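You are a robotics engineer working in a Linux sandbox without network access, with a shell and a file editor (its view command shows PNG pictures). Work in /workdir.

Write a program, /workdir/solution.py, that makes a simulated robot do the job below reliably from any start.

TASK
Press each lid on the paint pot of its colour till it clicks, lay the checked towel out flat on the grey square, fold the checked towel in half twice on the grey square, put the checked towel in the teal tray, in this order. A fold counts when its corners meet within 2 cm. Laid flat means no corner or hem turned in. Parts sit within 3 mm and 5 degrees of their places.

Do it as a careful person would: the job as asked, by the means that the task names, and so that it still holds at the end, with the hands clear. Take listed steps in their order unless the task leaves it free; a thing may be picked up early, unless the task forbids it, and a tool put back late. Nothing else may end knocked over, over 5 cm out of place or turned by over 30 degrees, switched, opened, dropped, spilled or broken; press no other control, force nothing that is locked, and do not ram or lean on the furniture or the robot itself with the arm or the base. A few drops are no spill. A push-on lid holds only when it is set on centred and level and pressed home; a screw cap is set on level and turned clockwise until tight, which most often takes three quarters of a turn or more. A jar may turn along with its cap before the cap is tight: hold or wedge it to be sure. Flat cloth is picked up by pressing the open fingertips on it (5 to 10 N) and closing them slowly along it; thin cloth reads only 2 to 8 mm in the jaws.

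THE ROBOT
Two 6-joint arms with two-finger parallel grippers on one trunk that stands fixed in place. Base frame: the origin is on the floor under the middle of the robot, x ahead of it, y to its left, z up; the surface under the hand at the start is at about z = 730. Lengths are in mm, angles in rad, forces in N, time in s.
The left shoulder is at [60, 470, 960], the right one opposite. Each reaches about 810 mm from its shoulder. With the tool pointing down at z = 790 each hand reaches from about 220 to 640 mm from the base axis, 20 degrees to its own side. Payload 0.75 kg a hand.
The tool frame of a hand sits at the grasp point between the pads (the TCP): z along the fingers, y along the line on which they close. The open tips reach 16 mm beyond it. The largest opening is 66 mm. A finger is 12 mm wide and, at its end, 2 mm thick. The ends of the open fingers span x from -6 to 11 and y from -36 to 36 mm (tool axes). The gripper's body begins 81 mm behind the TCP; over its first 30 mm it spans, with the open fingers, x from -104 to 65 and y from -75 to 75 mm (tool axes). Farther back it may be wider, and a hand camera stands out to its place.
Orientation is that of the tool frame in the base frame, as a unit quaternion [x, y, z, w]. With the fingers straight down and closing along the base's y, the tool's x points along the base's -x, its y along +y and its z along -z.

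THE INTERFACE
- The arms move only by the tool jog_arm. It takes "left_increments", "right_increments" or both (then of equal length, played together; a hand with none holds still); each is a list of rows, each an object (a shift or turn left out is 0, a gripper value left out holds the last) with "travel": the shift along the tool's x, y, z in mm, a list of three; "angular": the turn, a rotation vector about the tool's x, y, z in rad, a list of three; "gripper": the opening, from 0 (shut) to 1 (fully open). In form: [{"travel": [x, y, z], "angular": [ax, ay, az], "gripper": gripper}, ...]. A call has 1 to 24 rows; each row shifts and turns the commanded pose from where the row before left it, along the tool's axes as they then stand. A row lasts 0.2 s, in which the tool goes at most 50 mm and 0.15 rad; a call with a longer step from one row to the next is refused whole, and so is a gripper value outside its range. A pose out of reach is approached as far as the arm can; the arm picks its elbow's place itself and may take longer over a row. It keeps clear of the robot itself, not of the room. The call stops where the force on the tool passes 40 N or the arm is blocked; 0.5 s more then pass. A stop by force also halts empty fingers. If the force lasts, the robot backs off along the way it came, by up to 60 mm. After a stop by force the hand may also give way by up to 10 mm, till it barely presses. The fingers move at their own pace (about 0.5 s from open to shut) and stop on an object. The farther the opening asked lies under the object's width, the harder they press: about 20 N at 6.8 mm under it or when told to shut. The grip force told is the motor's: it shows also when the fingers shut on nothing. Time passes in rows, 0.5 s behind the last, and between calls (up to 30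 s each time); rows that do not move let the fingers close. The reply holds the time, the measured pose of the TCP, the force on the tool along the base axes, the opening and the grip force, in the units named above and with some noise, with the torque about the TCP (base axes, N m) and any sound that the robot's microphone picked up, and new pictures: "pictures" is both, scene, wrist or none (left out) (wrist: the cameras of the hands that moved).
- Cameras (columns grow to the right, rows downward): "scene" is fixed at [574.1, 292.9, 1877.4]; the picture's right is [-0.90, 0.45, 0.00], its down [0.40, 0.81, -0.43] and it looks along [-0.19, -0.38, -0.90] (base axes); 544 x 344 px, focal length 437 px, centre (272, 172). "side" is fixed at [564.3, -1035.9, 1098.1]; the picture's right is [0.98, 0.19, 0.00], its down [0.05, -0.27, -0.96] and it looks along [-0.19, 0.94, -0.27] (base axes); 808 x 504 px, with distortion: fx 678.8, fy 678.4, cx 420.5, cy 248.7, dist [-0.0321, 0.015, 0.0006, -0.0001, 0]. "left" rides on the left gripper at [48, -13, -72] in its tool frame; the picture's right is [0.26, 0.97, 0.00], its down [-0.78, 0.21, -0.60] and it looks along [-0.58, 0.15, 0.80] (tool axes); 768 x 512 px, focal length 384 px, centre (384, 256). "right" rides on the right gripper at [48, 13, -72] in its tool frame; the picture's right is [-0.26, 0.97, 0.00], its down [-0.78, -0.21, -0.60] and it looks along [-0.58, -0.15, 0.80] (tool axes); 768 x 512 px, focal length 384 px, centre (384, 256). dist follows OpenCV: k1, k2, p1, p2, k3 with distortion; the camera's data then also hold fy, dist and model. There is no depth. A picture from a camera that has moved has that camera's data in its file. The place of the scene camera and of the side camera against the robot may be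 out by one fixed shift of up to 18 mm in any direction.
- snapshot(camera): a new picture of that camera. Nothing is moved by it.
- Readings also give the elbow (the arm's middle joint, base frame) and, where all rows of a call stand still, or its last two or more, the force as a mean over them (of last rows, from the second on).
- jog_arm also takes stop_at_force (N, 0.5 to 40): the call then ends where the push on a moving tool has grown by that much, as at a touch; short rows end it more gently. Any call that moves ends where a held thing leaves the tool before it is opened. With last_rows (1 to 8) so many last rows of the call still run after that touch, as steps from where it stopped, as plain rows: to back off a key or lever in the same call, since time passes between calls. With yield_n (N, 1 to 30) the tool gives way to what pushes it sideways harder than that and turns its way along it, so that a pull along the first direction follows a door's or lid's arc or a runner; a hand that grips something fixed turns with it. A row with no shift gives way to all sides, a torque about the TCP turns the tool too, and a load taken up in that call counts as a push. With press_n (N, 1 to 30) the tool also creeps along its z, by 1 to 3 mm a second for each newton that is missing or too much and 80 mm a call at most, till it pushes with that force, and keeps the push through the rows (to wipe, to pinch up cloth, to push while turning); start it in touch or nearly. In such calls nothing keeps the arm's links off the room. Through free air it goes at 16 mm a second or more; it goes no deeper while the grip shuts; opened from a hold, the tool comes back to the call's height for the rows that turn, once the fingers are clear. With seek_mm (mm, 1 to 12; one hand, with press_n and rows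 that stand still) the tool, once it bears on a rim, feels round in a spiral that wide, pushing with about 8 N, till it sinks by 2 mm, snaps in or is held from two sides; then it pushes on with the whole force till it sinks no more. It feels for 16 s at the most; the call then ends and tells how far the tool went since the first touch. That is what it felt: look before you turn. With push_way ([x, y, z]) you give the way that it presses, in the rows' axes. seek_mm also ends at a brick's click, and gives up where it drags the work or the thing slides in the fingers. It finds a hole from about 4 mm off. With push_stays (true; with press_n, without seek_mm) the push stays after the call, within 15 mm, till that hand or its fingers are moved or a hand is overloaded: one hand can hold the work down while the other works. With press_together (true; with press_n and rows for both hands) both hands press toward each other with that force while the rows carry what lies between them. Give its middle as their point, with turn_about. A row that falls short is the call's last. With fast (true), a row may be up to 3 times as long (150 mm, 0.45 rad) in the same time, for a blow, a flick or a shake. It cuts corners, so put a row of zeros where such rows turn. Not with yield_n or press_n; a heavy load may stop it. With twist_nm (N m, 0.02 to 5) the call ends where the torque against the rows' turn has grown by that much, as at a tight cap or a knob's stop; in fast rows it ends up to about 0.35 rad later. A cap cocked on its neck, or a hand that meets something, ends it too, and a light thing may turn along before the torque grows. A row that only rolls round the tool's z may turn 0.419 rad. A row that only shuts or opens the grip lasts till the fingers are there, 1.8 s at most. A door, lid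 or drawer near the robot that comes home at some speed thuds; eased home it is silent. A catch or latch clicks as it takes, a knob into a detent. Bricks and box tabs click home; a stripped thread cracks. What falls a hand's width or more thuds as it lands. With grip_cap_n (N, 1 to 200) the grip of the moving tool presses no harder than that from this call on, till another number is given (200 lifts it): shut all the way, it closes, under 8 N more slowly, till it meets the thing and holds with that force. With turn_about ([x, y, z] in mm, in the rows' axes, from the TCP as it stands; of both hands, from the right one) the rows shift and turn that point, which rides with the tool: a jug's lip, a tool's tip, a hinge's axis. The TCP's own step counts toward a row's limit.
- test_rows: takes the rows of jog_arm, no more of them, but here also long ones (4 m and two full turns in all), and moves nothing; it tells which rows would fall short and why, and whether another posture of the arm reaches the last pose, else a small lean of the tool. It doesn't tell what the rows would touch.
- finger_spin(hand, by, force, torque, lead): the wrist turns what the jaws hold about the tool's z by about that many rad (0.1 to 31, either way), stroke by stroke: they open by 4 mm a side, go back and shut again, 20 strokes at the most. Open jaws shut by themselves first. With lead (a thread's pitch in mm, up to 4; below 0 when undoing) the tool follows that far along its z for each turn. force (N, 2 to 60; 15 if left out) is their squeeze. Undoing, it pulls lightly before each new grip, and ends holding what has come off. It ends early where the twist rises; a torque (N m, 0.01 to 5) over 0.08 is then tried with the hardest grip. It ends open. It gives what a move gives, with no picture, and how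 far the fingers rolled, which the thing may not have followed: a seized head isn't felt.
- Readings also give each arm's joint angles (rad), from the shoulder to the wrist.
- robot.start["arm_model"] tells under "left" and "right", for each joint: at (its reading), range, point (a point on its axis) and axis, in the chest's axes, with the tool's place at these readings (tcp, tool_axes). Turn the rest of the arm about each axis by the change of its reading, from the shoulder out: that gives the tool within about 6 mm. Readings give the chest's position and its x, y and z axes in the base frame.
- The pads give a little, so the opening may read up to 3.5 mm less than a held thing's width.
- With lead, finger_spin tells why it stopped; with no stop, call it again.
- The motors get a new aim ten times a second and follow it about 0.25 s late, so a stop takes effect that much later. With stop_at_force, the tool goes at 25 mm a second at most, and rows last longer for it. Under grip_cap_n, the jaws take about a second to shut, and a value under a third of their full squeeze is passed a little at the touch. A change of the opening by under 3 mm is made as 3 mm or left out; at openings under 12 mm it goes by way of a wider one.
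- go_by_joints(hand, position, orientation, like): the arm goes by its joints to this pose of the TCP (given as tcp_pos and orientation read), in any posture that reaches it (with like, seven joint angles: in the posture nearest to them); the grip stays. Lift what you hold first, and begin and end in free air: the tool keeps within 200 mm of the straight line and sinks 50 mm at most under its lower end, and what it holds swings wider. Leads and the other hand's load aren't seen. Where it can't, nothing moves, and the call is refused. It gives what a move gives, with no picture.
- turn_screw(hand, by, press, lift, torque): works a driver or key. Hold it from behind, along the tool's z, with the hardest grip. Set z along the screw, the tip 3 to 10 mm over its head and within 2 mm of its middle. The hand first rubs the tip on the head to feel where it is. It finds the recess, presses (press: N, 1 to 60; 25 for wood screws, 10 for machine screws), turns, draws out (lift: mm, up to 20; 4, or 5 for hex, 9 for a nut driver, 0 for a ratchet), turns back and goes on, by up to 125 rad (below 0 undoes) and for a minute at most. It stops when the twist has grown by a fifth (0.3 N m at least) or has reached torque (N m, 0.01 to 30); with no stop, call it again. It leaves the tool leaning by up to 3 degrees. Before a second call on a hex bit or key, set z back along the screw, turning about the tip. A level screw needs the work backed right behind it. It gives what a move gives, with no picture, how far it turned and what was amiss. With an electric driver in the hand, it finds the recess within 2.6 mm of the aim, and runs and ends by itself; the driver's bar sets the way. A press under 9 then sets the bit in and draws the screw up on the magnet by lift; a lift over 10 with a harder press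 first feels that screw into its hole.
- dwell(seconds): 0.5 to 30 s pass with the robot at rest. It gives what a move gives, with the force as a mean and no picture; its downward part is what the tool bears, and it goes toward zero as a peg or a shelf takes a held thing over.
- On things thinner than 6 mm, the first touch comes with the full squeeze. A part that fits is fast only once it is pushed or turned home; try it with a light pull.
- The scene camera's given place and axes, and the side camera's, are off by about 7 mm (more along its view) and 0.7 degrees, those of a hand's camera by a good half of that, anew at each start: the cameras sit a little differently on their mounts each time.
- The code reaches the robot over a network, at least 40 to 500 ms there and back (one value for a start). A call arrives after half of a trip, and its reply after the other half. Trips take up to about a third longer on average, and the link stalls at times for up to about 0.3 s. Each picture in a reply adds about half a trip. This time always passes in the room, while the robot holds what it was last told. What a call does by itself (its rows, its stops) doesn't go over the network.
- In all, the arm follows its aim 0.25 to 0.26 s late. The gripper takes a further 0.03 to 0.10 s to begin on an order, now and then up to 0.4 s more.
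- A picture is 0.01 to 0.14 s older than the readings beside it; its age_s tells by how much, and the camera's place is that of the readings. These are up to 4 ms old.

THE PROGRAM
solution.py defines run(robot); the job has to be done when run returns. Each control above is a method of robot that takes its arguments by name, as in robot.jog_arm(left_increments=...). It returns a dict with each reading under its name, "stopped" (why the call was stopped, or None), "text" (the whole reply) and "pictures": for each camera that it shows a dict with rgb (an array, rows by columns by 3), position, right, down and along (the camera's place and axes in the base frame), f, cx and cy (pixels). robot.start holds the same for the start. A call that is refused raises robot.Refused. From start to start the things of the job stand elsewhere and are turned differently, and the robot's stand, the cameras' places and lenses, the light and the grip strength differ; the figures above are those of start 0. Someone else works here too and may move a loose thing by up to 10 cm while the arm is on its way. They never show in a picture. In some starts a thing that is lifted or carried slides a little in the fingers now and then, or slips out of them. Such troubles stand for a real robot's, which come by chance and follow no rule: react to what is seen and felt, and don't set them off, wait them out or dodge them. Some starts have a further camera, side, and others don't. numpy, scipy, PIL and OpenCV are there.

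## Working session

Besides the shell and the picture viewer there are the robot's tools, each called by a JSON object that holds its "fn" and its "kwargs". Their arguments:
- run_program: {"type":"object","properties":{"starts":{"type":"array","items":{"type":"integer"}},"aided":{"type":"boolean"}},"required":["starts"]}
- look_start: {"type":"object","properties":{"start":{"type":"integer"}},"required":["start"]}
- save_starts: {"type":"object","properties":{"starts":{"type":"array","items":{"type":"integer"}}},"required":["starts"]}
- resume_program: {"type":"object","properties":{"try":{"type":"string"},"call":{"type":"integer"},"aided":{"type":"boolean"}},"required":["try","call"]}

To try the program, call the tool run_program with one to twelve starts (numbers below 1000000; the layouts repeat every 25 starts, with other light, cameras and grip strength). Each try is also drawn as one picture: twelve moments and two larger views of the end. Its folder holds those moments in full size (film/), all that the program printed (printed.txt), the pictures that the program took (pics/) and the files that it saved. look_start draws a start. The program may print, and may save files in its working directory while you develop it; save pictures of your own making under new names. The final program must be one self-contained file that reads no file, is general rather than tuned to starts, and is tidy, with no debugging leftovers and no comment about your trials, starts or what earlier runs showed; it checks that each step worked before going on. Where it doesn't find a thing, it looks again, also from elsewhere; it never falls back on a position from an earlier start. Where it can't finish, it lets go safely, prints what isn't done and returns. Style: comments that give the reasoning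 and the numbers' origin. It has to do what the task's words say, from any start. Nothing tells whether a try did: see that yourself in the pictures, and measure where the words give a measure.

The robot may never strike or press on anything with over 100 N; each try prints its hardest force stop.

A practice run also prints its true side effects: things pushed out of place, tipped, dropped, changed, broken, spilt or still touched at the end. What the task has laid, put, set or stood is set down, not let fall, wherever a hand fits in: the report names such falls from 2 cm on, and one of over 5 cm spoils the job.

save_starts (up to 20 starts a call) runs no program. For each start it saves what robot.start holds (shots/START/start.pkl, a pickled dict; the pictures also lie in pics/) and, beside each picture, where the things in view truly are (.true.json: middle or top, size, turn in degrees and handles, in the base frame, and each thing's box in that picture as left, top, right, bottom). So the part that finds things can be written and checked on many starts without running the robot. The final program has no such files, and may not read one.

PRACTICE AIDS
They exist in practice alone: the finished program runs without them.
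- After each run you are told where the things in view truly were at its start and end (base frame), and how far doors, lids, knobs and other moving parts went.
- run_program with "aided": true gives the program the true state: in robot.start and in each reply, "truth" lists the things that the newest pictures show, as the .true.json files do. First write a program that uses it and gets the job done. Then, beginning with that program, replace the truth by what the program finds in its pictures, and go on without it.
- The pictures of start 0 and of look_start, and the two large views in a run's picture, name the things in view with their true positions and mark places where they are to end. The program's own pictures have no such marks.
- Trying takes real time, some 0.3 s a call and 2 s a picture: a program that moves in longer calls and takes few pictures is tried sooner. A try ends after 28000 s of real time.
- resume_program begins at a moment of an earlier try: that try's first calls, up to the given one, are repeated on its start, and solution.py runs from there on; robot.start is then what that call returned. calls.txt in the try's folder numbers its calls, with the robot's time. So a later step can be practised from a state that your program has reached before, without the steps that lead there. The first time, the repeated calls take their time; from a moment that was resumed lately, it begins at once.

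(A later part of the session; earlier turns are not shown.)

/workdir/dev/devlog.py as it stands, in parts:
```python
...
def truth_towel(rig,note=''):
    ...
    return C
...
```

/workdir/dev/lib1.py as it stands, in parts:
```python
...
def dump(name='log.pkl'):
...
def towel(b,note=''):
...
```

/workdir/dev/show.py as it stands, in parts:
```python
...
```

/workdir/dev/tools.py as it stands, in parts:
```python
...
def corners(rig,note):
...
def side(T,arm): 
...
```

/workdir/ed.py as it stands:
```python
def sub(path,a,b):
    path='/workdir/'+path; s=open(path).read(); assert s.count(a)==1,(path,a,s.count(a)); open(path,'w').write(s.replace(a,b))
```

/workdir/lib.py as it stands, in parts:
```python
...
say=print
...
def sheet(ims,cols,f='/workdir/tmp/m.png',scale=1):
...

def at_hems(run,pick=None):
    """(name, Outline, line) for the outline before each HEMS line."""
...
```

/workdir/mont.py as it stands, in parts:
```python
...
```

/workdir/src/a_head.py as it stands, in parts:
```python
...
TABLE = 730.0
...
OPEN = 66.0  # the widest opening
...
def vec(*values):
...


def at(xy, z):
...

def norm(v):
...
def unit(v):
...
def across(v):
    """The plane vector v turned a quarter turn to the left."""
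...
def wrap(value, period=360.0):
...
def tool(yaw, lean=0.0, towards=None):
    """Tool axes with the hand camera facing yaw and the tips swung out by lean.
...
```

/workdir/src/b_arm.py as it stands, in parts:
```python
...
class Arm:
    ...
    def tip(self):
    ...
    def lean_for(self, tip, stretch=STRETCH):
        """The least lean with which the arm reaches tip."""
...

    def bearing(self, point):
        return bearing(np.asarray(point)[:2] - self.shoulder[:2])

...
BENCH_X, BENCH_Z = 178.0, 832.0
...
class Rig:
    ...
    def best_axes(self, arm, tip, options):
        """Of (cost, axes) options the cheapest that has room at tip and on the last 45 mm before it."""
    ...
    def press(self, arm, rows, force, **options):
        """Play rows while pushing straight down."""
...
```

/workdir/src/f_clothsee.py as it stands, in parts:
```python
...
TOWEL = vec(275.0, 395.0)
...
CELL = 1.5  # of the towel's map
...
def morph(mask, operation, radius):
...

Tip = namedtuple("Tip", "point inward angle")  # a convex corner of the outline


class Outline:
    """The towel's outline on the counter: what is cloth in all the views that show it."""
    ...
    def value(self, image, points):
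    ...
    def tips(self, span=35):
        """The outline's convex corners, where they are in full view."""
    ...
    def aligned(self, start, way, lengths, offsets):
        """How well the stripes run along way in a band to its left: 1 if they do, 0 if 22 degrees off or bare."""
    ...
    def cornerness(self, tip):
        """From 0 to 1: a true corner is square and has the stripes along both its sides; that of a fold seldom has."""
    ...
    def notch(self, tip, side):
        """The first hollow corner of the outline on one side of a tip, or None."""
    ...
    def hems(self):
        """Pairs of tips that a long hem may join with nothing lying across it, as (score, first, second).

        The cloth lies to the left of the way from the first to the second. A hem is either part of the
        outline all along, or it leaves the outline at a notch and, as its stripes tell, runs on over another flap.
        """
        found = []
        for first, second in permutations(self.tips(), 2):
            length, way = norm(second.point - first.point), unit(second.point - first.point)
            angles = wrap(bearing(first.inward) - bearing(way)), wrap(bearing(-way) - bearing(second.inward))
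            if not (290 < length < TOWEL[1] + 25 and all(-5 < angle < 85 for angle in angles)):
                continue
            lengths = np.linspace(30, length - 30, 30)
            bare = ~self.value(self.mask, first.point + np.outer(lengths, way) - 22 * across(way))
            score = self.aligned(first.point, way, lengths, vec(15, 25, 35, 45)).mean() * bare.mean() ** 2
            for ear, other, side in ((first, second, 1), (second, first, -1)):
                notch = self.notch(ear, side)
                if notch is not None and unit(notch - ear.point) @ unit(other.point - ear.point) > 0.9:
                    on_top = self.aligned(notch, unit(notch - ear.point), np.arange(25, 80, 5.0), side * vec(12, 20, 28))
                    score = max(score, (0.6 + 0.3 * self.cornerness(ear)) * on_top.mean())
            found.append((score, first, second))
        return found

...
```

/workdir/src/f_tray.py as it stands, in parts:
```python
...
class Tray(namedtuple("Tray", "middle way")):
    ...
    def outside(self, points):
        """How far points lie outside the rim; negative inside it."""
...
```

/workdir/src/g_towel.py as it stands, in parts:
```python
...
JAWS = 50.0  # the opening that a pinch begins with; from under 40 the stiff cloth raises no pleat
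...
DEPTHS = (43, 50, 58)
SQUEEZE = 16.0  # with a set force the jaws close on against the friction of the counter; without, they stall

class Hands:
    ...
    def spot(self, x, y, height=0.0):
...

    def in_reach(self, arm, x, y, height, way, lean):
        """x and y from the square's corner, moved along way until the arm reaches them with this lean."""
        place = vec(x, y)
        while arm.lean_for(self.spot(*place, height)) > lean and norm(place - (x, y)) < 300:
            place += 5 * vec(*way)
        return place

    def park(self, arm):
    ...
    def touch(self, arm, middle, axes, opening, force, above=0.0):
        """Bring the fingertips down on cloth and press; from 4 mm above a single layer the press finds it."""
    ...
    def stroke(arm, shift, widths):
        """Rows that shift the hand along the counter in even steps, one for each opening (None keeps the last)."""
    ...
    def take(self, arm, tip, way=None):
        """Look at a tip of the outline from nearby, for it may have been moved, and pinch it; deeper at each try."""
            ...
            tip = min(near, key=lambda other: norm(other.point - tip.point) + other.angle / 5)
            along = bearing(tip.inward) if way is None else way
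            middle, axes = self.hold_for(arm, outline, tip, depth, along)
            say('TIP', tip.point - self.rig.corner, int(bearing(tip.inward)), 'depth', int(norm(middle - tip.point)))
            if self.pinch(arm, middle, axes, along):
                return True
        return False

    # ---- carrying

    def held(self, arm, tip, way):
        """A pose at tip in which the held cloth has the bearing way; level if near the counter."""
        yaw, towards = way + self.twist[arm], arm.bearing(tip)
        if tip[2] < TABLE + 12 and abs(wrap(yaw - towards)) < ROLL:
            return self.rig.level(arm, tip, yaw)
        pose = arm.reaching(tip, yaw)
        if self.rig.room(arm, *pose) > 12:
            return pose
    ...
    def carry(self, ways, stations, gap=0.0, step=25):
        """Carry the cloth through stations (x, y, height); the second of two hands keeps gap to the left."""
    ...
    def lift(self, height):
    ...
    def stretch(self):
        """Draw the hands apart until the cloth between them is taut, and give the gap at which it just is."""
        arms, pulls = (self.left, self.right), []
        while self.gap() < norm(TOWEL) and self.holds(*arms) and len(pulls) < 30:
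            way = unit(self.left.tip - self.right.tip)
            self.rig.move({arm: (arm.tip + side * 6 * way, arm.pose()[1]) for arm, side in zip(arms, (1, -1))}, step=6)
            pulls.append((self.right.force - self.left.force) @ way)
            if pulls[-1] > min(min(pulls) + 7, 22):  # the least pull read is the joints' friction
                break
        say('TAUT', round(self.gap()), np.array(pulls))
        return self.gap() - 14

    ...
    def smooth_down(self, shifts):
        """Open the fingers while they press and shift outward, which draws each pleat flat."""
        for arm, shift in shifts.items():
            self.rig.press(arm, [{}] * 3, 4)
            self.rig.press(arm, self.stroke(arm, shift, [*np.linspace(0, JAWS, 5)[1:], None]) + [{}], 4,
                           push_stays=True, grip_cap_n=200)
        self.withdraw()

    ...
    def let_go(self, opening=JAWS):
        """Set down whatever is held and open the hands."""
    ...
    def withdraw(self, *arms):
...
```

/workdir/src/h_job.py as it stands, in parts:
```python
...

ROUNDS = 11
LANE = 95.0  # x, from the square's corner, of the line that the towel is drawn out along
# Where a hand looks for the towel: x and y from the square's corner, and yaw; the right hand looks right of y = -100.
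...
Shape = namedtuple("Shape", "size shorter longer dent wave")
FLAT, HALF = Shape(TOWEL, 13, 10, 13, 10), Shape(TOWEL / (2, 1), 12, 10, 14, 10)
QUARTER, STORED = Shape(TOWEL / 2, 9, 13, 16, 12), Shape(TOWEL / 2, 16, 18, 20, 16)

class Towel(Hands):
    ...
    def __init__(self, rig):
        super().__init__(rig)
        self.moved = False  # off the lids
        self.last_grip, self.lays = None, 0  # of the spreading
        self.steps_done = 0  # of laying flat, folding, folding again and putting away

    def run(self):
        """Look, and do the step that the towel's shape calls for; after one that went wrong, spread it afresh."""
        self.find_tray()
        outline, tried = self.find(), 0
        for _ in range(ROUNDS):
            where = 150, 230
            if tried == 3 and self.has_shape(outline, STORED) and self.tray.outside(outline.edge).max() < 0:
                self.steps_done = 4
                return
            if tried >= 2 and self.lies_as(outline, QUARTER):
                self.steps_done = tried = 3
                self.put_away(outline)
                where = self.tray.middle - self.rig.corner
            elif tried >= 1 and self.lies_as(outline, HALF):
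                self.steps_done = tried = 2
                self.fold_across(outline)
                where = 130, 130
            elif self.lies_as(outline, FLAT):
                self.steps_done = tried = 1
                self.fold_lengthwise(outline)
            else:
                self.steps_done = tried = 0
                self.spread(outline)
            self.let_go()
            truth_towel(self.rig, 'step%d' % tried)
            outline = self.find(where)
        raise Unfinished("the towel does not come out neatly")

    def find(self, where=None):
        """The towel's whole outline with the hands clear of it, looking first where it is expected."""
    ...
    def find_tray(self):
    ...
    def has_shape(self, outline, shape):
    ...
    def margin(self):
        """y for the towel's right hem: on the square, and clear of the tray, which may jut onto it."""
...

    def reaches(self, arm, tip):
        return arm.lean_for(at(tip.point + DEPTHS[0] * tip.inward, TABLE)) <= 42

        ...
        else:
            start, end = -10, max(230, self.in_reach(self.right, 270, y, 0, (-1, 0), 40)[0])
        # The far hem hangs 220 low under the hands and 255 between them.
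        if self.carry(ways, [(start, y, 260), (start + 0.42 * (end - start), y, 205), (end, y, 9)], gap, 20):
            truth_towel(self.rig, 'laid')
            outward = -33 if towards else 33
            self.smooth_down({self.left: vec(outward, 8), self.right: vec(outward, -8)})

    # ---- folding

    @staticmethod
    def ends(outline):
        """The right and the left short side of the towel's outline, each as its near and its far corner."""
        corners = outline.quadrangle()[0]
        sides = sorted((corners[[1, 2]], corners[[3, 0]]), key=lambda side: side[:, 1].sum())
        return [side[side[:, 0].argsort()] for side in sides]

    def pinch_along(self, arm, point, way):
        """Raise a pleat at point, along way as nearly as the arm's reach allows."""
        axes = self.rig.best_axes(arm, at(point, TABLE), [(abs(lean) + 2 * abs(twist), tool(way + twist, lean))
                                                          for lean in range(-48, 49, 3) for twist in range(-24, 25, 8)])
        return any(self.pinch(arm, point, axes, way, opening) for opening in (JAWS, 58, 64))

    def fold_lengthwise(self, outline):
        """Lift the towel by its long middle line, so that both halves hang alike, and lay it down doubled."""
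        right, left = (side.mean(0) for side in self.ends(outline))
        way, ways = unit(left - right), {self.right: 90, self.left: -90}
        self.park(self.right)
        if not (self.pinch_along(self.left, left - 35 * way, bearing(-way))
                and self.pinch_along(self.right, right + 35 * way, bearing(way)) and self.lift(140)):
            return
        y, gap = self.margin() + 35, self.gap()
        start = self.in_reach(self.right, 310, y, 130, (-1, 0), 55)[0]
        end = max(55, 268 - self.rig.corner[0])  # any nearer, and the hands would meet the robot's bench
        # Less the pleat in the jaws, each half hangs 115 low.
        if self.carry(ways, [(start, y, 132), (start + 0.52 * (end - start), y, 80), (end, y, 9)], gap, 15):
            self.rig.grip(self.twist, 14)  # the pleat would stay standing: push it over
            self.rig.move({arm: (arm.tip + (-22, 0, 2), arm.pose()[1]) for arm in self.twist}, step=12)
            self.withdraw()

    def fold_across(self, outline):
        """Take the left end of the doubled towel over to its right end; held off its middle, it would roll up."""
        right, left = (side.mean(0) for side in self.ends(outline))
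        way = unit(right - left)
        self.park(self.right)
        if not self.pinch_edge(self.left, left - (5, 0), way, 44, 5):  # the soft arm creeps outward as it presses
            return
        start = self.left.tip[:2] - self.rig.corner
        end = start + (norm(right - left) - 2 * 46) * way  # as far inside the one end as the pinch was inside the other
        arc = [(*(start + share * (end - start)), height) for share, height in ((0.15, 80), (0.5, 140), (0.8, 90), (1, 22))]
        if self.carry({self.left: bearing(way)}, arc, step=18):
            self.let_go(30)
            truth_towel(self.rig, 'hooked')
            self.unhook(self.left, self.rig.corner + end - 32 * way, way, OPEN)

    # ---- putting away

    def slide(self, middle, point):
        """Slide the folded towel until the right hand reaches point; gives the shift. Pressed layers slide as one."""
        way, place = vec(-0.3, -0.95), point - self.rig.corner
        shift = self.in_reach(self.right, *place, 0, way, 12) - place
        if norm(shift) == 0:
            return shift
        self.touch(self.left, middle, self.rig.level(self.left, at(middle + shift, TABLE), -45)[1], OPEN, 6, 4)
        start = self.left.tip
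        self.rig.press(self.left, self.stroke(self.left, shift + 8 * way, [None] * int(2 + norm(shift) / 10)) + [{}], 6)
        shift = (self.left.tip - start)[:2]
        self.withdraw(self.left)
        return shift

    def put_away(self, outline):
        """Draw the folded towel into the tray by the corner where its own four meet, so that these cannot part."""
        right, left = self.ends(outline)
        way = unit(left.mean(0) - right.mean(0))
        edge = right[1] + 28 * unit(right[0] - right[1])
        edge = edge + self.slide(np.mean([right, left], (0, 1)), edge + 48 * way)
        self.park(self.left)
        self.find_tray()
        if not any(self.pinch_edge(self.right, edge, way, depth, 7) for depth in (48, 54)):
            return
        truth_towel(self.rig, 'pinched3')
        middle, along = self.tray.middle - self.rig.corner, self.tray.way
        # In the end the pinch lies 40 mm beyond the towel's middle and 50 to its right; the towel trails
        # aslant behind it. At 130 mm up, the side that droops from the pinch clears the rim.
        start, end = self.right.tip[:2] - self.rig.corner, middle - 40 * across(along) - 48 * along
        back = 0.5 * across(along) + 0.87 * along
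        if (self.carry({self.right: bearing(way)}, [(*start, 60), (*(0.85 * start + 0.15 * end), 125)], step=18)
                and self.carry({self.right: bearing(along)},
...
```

```bash
cd /workdir; cat > tmp/hm.py <<'EOF'
import sys; sys.path.insert(0,'/workdir')
from lib import *
import pickle
O=[]
for name,o,l in at_hems('070',lambda n,l:0.42<float(l.split()[1])<0.72):
    o.weave; o.views=None; O.append((name,o))
d={n:{k:v for k,v in o.__dict__.items() if k not in('cells','tray','dark')} for n,o in O}
pickle.dump(d,open('tmp/ears.pkl','wb')); print(list(d))
EOF
python3 tmp/hm.py; cat > tmp/hm2.py <<'EOF'
import sys; sys.path.insert(0,'/workdir')
from lib import *
d=pickle.load(open('tmp/ears.pkl','rb'))
for n in ('070s24:479','070s19:191','070s17:307','070s12:190','070s0:201','070s0:496','070s0:556'):
    if n not in d: continue
    o=Outline.__new__(Outline); o.__dict__=d[n]; print(n)
    for t in o.tips(): print('  tip',t.point-o.corner,int(bearing(t.inward)),int(t.angle),'%.2f'%o.cornerness(t),[None if o.notch(t,s) is None else (o.notch(t,s)-o.corner).round() for s in(1,-1)])
    for a,b in permutations(o.tips(),2):
        way=unit(b.point-a.point); L=norm(b.point-a.point); an=wrap(bearing(a.inward)-bearing(way)),wrap(bearing(-way)-bearing(b.inward))
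        if 290<L<440 and min(an)>-40: print('  pair',(a.point-o.corner).round(),(b.point-o.corner).round(),int(L),np.round(an))
    print('  ',[round(float(h[0]),2) for h in o.hems()])
EOF
python3 tmp/hm2.py; python3 mont.py tmp/m.png 3 0.9 runs/070_start24/o479.png runs/070_start19/o191.png runs/070_start17/o307.png runs/070_start12/o190.png runs/070_start0/o201.png runs/070_start0/o496.png
```

```text
['070s0:201', '070s0:223', '070s0:275', '070s0:496', '070s1:186', '070s1:344', '070s1:397', '070s12:190', '070s12:249', '070s12:426', '070s12:478', '070s12:553', '070s17:307', '070s17:346', '070s17:388', '070s17:433', '070s19:191', '070s19:277', '070s19:310', '070s19:363', '070s19:436', '070s19:482', '070s19:541', '070s2:184', '070s2:204', '070s2:254', '070s2:356', '070s2:404', '070s23:290', '070s23:330', '070s23:355', '070s23:398', '070s23:441', '070s23:466', '070s24:193', '070s24:231', '070s24:271', '070s24:344', '070s24:389', '070s24:429', '070s24:479', '070s24:527', '070s7:406', '070s7:566', '070s8:187', '070s8:437', '070s8:483']
070s24:479
  tip [115.4 185.2] 2 99 0.88 [None, array([158., 238.])]
  tip [285.6  17.8] 126 84 0.00 [None, None]
  tip [340.4 457.5] -142 82 0.00 [None, None]
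  tip [103.2 357.8] -20 91 0.97 [array([158., 238.]), None]
  pair [340. 458.] [115. 185.] 353 [-13.  48.]
  pair [103. 358.] [286.  18.] 385 [42. -8.]
   []
070s19:191
  tip [ 85.6 182.9] 17 110 0.76 [None, array([117., 261.])]
  tip [243.7  36.4] 119 65 0.14 [None, None]
  tip [256.4 502.6] -119 58 0.09 [None, None]
  tip [ 68.7 343. ] -13 122 0.48 [array([117., 261.]), None]
  pair [256. 503.] [ 86. 183.] 362 [-2. 44.]
  pair [ 69. 343.] [244.  36.] 353 [47.  1.]
   [0.02, 0.32]
070s17:307
  tip [100.4 173.3] 8 108 0.60 [None, array([144., 242.])]
  tip [291.6   6. ] 107 56 0.05 [None, None]
  tip [299.5 492.3] -112 58 0.08 [None, None]
  tip [ 99.8 329.5] -17 127 0.38 [array([144., 242.]), None]
  pair [299. 492.] [100. 173.] 375 [ 9. 50.]
  pair [100. 329.] [292.   6.] 376 [42. 13.]
   [0.17, 0.48]
070s12:190
  tip [ 63.1 132.2] 29 100 0.97 [None, None]
  tip [319.6  54.7] 143 46 0.01 [array([285., 111.]), None]
  tip [297.5 130.4] 164 138 0.11 [None, array([285., 111.])]
  tip [249.3 484.8] -139 137 0.07 [None, None]
  tip [207.6 507.2] -81 105 0.45 [None, None]
  pair [ 63. 132.] [249. 485.] 398 [-32.  22.]
  pair [ 63. 132.] [208. 507.] 401 [-39. -30.]
  pair [320.  55.] [249. 485.] 435 [45. 59.]
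  pair [297. 130.] [249. 485.] 357 [67. 57.]
  pair [297. 130.] [208. 507.] 387 [61.  5.]
  pair [249. 485.] [ 63. 132.] 398 [-22.  32.]
  pair [208. 507.] [ 63. 132.] 401 [30. 39.]
   [0.02, 0.03, 0.13]
070s0:201
  tip [155.   93.9] 29 127 0.24 [array([234.,  47.]), None]
  tip [250.8  16.7] 56 125 0.04 [None, array([234.,  47.])]
  tip [301.2  15. ] 130 110 0.21 [None, array([234.,  47.])]
  tip [279.8 459.4] -82 62 0.25 [array([251., 392.]), None]
  tip [134.9 336. ] -18 81 0.37 [None, array([251., 392.])]
  pair [280. 459.] [155.  94.] 386 [26. 41.]
  pair [135. 336.] [251.  17.] 339 [52. 54.]
  pair [135. 336.] [301.  15.] 361 [ 44. -13.]
   [0.07, 0.11]
070s0:496
  tip [ 94.8 169. ] 6 104 0.84 [None, array([157., 251.])]
  tip [274.8 -12.1] 83 111 0.51 [None, None]
  tip [313.2  15.3] 152 128 0.02 [None, None]
  tip [317.7 462.4] -111 48 0.04 [None, None]
  tip [140.8 308.3] -17 124 0.43 [array([157., 251.]), None]
  pair [318. 462.] [ 95. 169.] 368 [16. 47.]
  pair [141. 308.] [275. -12.] 347 [49. 30.]
  pair [141. 308.] [313.  15.] 339 [ 42. -32.]
   [0.34, 0.1]
```

View /workdir/tmp/m.png

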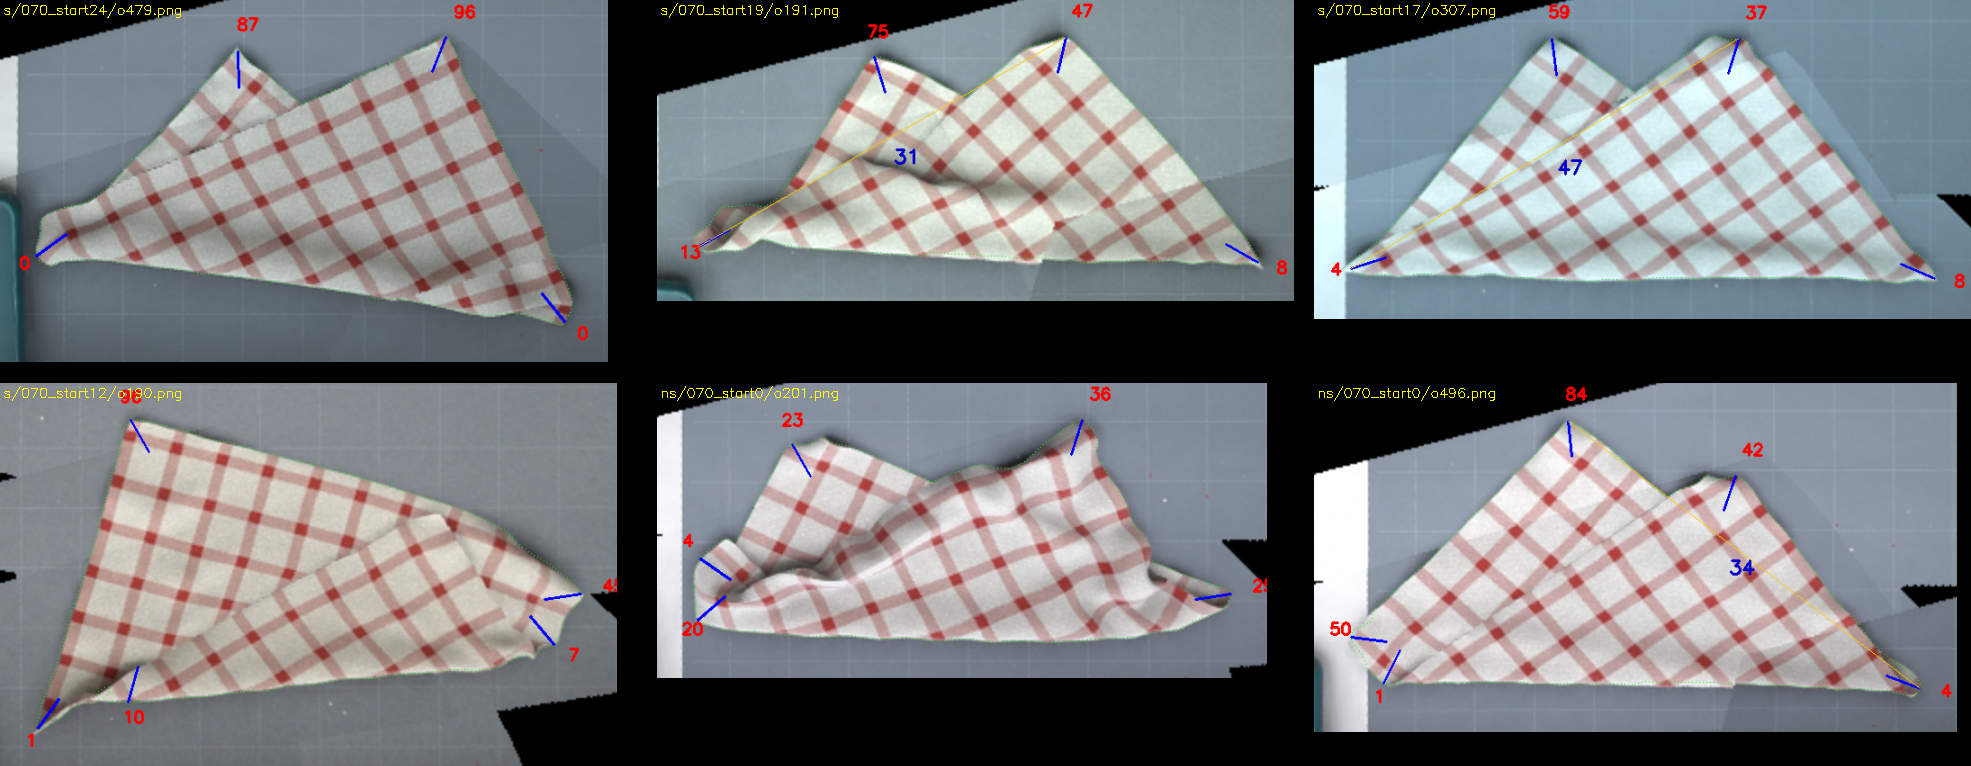

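```bash
cd /workdir; cp -r src src_old2; cat > tmp/p1.py <<'EOF'
import sys; sys.path.insert(0,'/workdir')
from ed import sub
# --- seeing
sub('src/f_clothsee.py','''        The cloth lies to the left of the way from the first to the second. A hem is either part of the
        outline all along, or it leaves the outline at a notch and, as its stripes tell, runs on over another flap.
''','''        The cloth lies to the left of the way from the first to the second. A hem is either part of the outline
        all along, or it runs from an ear to a notch and on over another flap: the ear's stripes then go on too.
''')
sub('src/f_clothsee.py',"all(-5 < angle < 85 for angle in angles)","all(-35 < angle < 85 for angle in angles)")
sub('src/f_clothsee.py','''                if notch is not None and unit(notch - ear.point) @ unit(other.point - ear.point) > 0.9:
                    on_top = self.aligned(notch, unit(notch - ear.point), np.arange(25, 80, 5.0), side * vec(12, 20, 28))
                    score = max(score, (0.6 + 0.3 * self.cornerness(ear)) * on_top.mean())
''','''                if notch is not None and unit(notch - ear.point) @ (side * way) > 0.9:
                    inside = np.outer(np.arange(25, 60, 5.0), across(way))
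                    own = self.value(self.weave, (ear.point + notch) / 2 + inside).mean()
                    beyond = self.value(self.weave, notch + 35 * side * way + inside).mean()
                    along = np.clip(0.7 + (own * complex(*way) ** -4).real, 0, 1)
                    score = max(score, (0.7 + 0.2 * self.cornerness(ear)) * along * (own * beyond.conjugate()).real)
''')
# --- arm
sub('src/b_arm.py','''    def bearing(self, point):
''','''    def distance(self, points):
        return np.linalg.norm(points[..., :2] - self.shoulder[:2], axis=-1)

    def bearing(self, point):
''')
# --- hands
sub('src/g_towel.py','''SQUEEZE = 16.0''','''# How far from its shoulder a hand can work on the counter, and how far it can carry things 130 mm or more above it.
REACH, HIGH_REACH = 665.0, 738.0
SQUEEZE = 16.0''')
sub('src/g_towel.py','''    def in_reach(self, arm, x, y, height, way, lean):
        """x and y from the square's corner, moved along way until the arm reaches them with this lean."""
        place = vec(x, y)
        while arm.lean_for(self.spot(*place, height)) > lean and norm(place - (x, y)) < 300:
''','''    def in_reach(self, x, y, way, reach=REACH):
        """x and y from the square's corner, moved along way until the right hand reaches them."""
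        place = vec(x, y)
        while self.right.distance(self.spot(*place)) > reach and norm(place - (x, y)) < 300:
''')
sub('src/g_towel.py','''        """Open the fingers while they press and shift outward, which draws each pleat flat."""
        for arm, shift in shifts.items():
            self.rig.press(arm, [{}] * 3, 4)
            self.rig.press(arm, self.stroke(arm, shift, [*np.linspace(0, JAWS, 5)[1:], None]) + [{}], 4,
''','''        """Open the fingers while they press and shift outward, which draws each pleat flat."""
        for arm, shift in shifts.items():
            self.rig.press(arm, [{}] * 4, 7)
            self.rig.press(arm, self.stroke(arm, shift, [*np.linspace(0, JAWS, 5)[1:], None]) + [{}], 7,
''')
sub('src/g_towel.py',"return self.gap() - 14","return self.gap() - 7")
sub('src/g_towel.py','''    # ---- carrying
''','''    def drag(self, outline, shift):
        """Press on the towel just inside its leading edge and draw it along: it slides like a plate, and ridges come out."""
        way = unit(shift)
        ray = outline.points.mean(0) + np.outer(np.arange(0, 300, 3), way)
        feet = ray[:, None] + np.outer((-1, 1), OPEN / 2 * across(way))
        good = outline.value(morph(outline.mask, cv2.MORPH_ERODE, 15), feet).all(1)
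        good &= self.tray.outside(np.hstack([feet, feet + shift])).min(1) > 25
        good &= (ray + shift)[:, 0] > BENCH_X + 50
        point = ray[np.flatnonzero(good).max(initial=0)]
        options = [(abs(lean), tool(bearing(way) + half, lean)) for lean in range(-45, 46, 3) for half in (0, 180)]
        self.park(self.right)
        self.touch(self.left, point, self.rig.best_axes(self.left, at(point + shift, TABLE), options), OPEN, 6, 2)
        shift = shift + 5 * way  # the soft arm stays that much behind
        self.rig.press(self.left, self.stroke(self.left, shift, [None] * int(2 + norm(shift) / 12)) + [{}], 6)
        self.withdraw(self.left)

    # ---- carrying
''')
s=open('src/h_job.py').read()
a=s.index("    def reaches(self, arm, tip):"); b=s.index("    # ---- folding")
s=s[:a]+'''    @staticmethod
    def reaches(arm, point):
        return arm.distance(point) < REACH + 12

    def bring_near(self, outline, point):
        """Drag the towel by the least that brings point within the right hand's reach, but not onto the tray or off the counter."""
        shifts = np.mgrid[-120:41:5, -180:1:5].reshape(2, -1).T
        edges = outline.edge[::10] + shifts[:, None]
        faults = (3 * (self.right.distance(point + shifts) - REACH + 10), 10 - self.tray.outside(edges).min(1),
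                  self.rig.corner[0] - 30 - edges[..., 0].min(1))
        self.drag(outline, shifts[(np.linalg.norm(shifts, axis=1) + 3 * np.maximum(faults, 0).sum(0)).argmin()].astype(float))

    def lay_away(self, most):
        """For a lay away from the robot: the x at which the right hand begins and ends, and its y, of at most most."""
        start = max(200 - self.rig.corner[0], -35)  # the cloth must hang clear of the bench
        places = np.mgrid[100:start + RUN + 11:5, -60:most + 1:5].reshape(2, -1).T
        spots = self.rig.corner + places
        # The hand leans there, so that the roots of its fingers have to clear the tray's rim too.
        good = (self.right.distance(spots) < REACH) & (self.tray.outside(spots) > 42) & (self.tray.outside(spots - (20, 30)) > 35)
        return start, *places[(places[:, 0] - abs(places[:, 1] - 55) / 4 + 999 * good).argmax()]

    # ---- spreading

    def take_to_square(self):
        """Take the towel off a lid, if that has not been done yet; tells whether it was taken now."""
        if self.moved:
            return False
        self.find_tray()
        for _ in range(4):
            self.moved = self.moved or self.draw_out(self.find())
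            self.let_go()
        self.park(self.left)
        return True

    def spread(self, outline):
        """One move towards a flat towel: smooth it if it is nearly so, lay it by a long hem if one shows, else bare its corners."""
        if self.has_shape(outline, NEARLY_FLAT) and self.drags < 2 + 2 * self.has_shape(outline, FLAT):
            self.drags += 1
            low = outline.edge.min(0) - self.rig.corner
            say('DRAG', low)
            self.drag(outline, vec(60 if low[0] < 35 and not self.has_shape(outline, FLAT) else 18, self.margin() + 3) - low)
            return
        # The hem that was held last may be caught in a fold, and a fold along the stripes looks like a hem.
        hems = [(score + 0.2 * min(map(outline.cornerness, ends)), ends) for score, *ends in outline.hems()
                if score > 0.4 and abs(unit(ends[0].point - ends[1].point)[1]) > 0.3
                and self.is_near(*ends) != self.laid_near and outline.area > (0.62 if self.lays else 0.44) * TOWEL.prod()]
        say('HEMS', round(outline.area / TOWEL.prod(), 2), [round(float(h[0]), 2) for h in outline.hems()], [round(float(h[0]), 2) for h in hems])
        if hems and self.lays < 6:
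            ends = max(hems, key=lambda hem: hem[0])[1]
            right, left = sorted(ends, key=lambda tip: tip.point[1])
            if self.reaches(self.right, right.grip):
                self.last_grip, self.drags, self.lays = None, 0, self.lays + 1
                self.lay_by_hem(right, left, self.is_near(*ends))
            else:
                say('NEAR')
                self.lays += 0.5 * bool(self.lays)
                self.bring_near(outline, right.grip)
            return
        sure = self.last_grip is not None or max(map(outline.cornerness, outline.tips()), default=0) > 0.6
        self.last_grip, self.drags, self.lays, self.laid_near = self.last_grip, 0, 0, None
        drawn = self.draw_out(outline)
        truth_towel(self.rig, 'drawn')
        if drawn and sure and self.show_ears():
            self.last_grip = None

    @staticmethod
    def is_near(first, second):
        """Whether a hem is on the robot's side of the cloth."""
        return first.point[1] > second.point[1]

    def draw_out(self, outline):
        """The left hand hangs the towel from a tip and lays it along the lane; it then still holds that tip.

        The corner that is farthest from the grip hangs lowest, and so trails and comes to lie free.
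        """
        def merit(tip):
            far = 0.0 if last_grip is None else norm(tip.point - last_grip) / 400
            return (outline.cornerness(tip) + far - self.left.lean_for(at(tip.point, TABLE)) / 60
                    - (self.tray.outside(tip.point) < 30))

        last_grip, self.last_grip = self.last_grip, None
        tips = sorted(outline.tips(), key=merit)
        near = [tip for tip in tips if self.reaches(self.left, tip.grip)]
        if not near:
            self.park(self.left)
            tips = [tip for tip in tips if self.reaches(self.right, tip.grip)]
            if tips and self.take(self.right, tips[-1]) and self.lift(150):
                self.carry({self.right: -90}, [(LANE, -100, 250), (*self.in_reach(LANE, 100, (0, -1)), 30)])
            return False
        self.park(self.right)
        if not (self.take(self.left, near[-1]) and self.lift(160)):
            return False
        first = -150 - self.rig.corner[1]  # as far to the right as the arm reaches up there
        last = min(505, self.in_reach(LANE, 300, (0, -1))[1] + 335)
        way = {self.left: -90}
        # Hung from a corner the towel is up to 430 long, from elsewhere down to 300.
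        if (self.carry(way, [(LANE, first + 100, 455), (LANE, first, 435)], step=35)
                and self.carry(way, [(LANE, first + 400, 285), (LANE, last - 15, 110), (LANE, last, 25)])):
            self.last_grip = self.left.tip[:2]
        return self.last_grip is not None

    def show_ears(self):
        """The right hand takes the trailing corner too, and the towel is laid folded along the line between the two.

        If that is a diagonal, the other two corners then stick out towards the robot.
        """
        held = self.left.tip[:2]
        outline = self.outline(self.right, self.spot(LANE, held[1] - self.rig.corner[1] - 370), 70, 380, 1)
        tips = [tip for tip in outline.tips() if self.reaches(self.right, tip.grip) and norm(tip.point - held) > 250]
        if not tips or not self.take(self.right, max(tips, key=lambda tip: norm(tip.point - held) + 50 * outline.cornerness(tip))):
            return False
        ways, (start, end, y) = {self.right: 90, self.left: -90}, self.lay_away(45)
        if not self.carry(ways, [(LANE, y + 30, 265)], self.gap() - 15):
            return False
        gap = self.stretch() - 10
        # The two flaps hang up to 230 low.
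        if self.carry(ways, [(start, y, 245), (start + 100, y, 180), (end, y, 9)], gap, 20):
            self.smooth_down({self.left: vec(0, 15), self.right: vec(0, -15)})
        return True

    def lay_by_hem(self, right, left, near):
        """Hang the towel from both ends of a long hem and lay it out, with the same face up as the hem has now.

        The pleats run along the hem; slanting ones would leave ridges across the towel. Beyond them a strip
        hangs down, which the drag would tuck under: so the hands stay above it, and come down backwards.
        """
        way, ways = bearing(left.point - right.point), {self.right: 90, self.left: -90}
        self.park(self.right)
        if not (self.take(self.left, left, way + 180) and self.take(self.right, right, way)):
            return
        self.laid_near = near
        if near:
            end, outward = max(30, 278 - self.rig.corner[0]), -1
            start, y = self.in_reach(end + RUN, self.margin() + 40, (0, -1), HIGH_REACH)
        else:
            start, end, y = self.lay_away(130)
            end, outward = end - 10, 1
        if not (self.lift(120) and self.carry(ways, [(140, y + 15, 300)], min(self.gap() - 10, 290))):
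            return
        gap = self.stretch()
        truth_towel(self.rig, 'hem')
        say('LAY', near, start, end, y)
        # The other hem hangs 220 low under the hands, and a little lower between them.
        if (self.carry(ways, [(start, y, 245), (start + 75 * outward, y, 205), (end, y, 34)], gap, 20)
                and self.carry(ways, [(end - 16 * outward, y, 7)], gap, 10)):
            truth_towel(self.rig, 'laid')
            self.smooth_down({self.left: vec(JAWS / 2 * outward, 4), self.right: vec(JAWS / 2 * outward, -4)})

'''+s[b:]
open('src/h_job.py','w').write(s)
sub('src/h_job.py',"self.last_grip, self.drags, self.lays, self.laid_near = self.last_grip, 0, 0, None","self.drags, self.lays, self.laid_near = 0, 0, None")
sub('src/h_job.py',"self.last_grip, self.lays = None, 0  # of the spreading","self.last_grip, self.laid_near, self.lays, self.drags = None, None, 0, 0  # of the spreading so far")
sub('src/h_job.py',"LANE = 95.0","RUN = 285.0  # how far the hands must go to lay the towel's width without slack\nLANE = 95.0")
sub('src/h_job.py',"QUARTER, STORED =","NEARLY_FLAT = Shape(TOWEL, 50, 14, 18, 20)\nQUARTER, STORED =")
sub('src/h_job.py','''        right, left = (side.mean(0) for side in self.ends(outline))
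        way, ways = unit(left - right), {self.right: 90, self.left: -90}
''','''        right, left = (side.mean(0) for side in self.ends(outline))
        if not self.reaches(self.right, right + 35 * unit(left - right)):
            self.bring_near(outline, right + 35 * unit(left - right))
            right, left = (side.mean(0) for side in self.ends(self.find((130, 210))))
        way, ways = unit(left - right), {self.right: 90, self.left: -90}
''')
sub('src/h_job.py','''        y, gap = self.margin() + 35, self.gap()
        start = self.in_reach(self.right, 310, y, 130, (-1, 0), 55)[0]
''','''        y, gap = self.margin() + 35, self.gap()
        start = self.in_reach(310, y, (-1, 0), HIGH_REACH)[0]
''')
sub('src/h_job.py',"shift = self.in_reach(self.right, *place, 0, way, 12) - place","shift = self.in_reach(*place, way, 622) - place")
sub('src/h_job.py',"                self.steps_done = tried = 1\n","                self.steps_done = tried = 1\n                self.laid_near, self.lays, self.drags = None, 0, 0\n")
sub('src/f_clothsee.py','''Tip = namedtuple("Tip", "point inward angle")  # a convex corner of the outline
''','''class Tip(namedtuple("Tip", "point inward angle")):
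    """A convex corner of the outline."""

    @property
    def grip(self):
        return self.point + DEPTHS[0] * self.inward
''')
sub('src/h_job.py',"ROUNDS = 11","ROUNDS = 30")
EOF
python3 tmp/p1.py && cat > tmp/hm3.py <<'EOF'
import sys; sys.path.insert(0,'/workdir')
from lib import *
d=pickle.load(open('tmp/ears.pkl','rb')); ims=[]
for n in d:
    o=Outline.__new__(Outline); o.__dict__=d[n]; H=[h for h in o.hems() if h[0]>0.4]
    s,k=n[4:].split(':'); img=cv2.imread(f'runs/070_start{s}/o{int(k):03d}.png')
    px=lambda p:((np.asarray(p)[:2]-o.low)/CELL*2+0.5)[::-1].astype(int); a=np.maximum(px(o.points.min(0)-30),0)
    for sc,f,g in H:
        best=sc==max(h[0] for h in H)
        cv2.arrowedLine(img,tuple((px(f.point)-a).tolist()),tuple((px(g.point)-a).tolist()),(0,160,0) if best else (255,0,255),5,tipLength=0.06)
    cv2.putText(img,n[3:]+' %.2f'%(o.area/TOWEL.prod())+' '+','.join('%d'%(100*h[0]) for h in H),(5,30),0,1,(0,255,255),3); ims.append(img)
sheet(ims,8,scale=0.36)
EOF
python3 tmp/hm3.py
```

```text
(no output)
```

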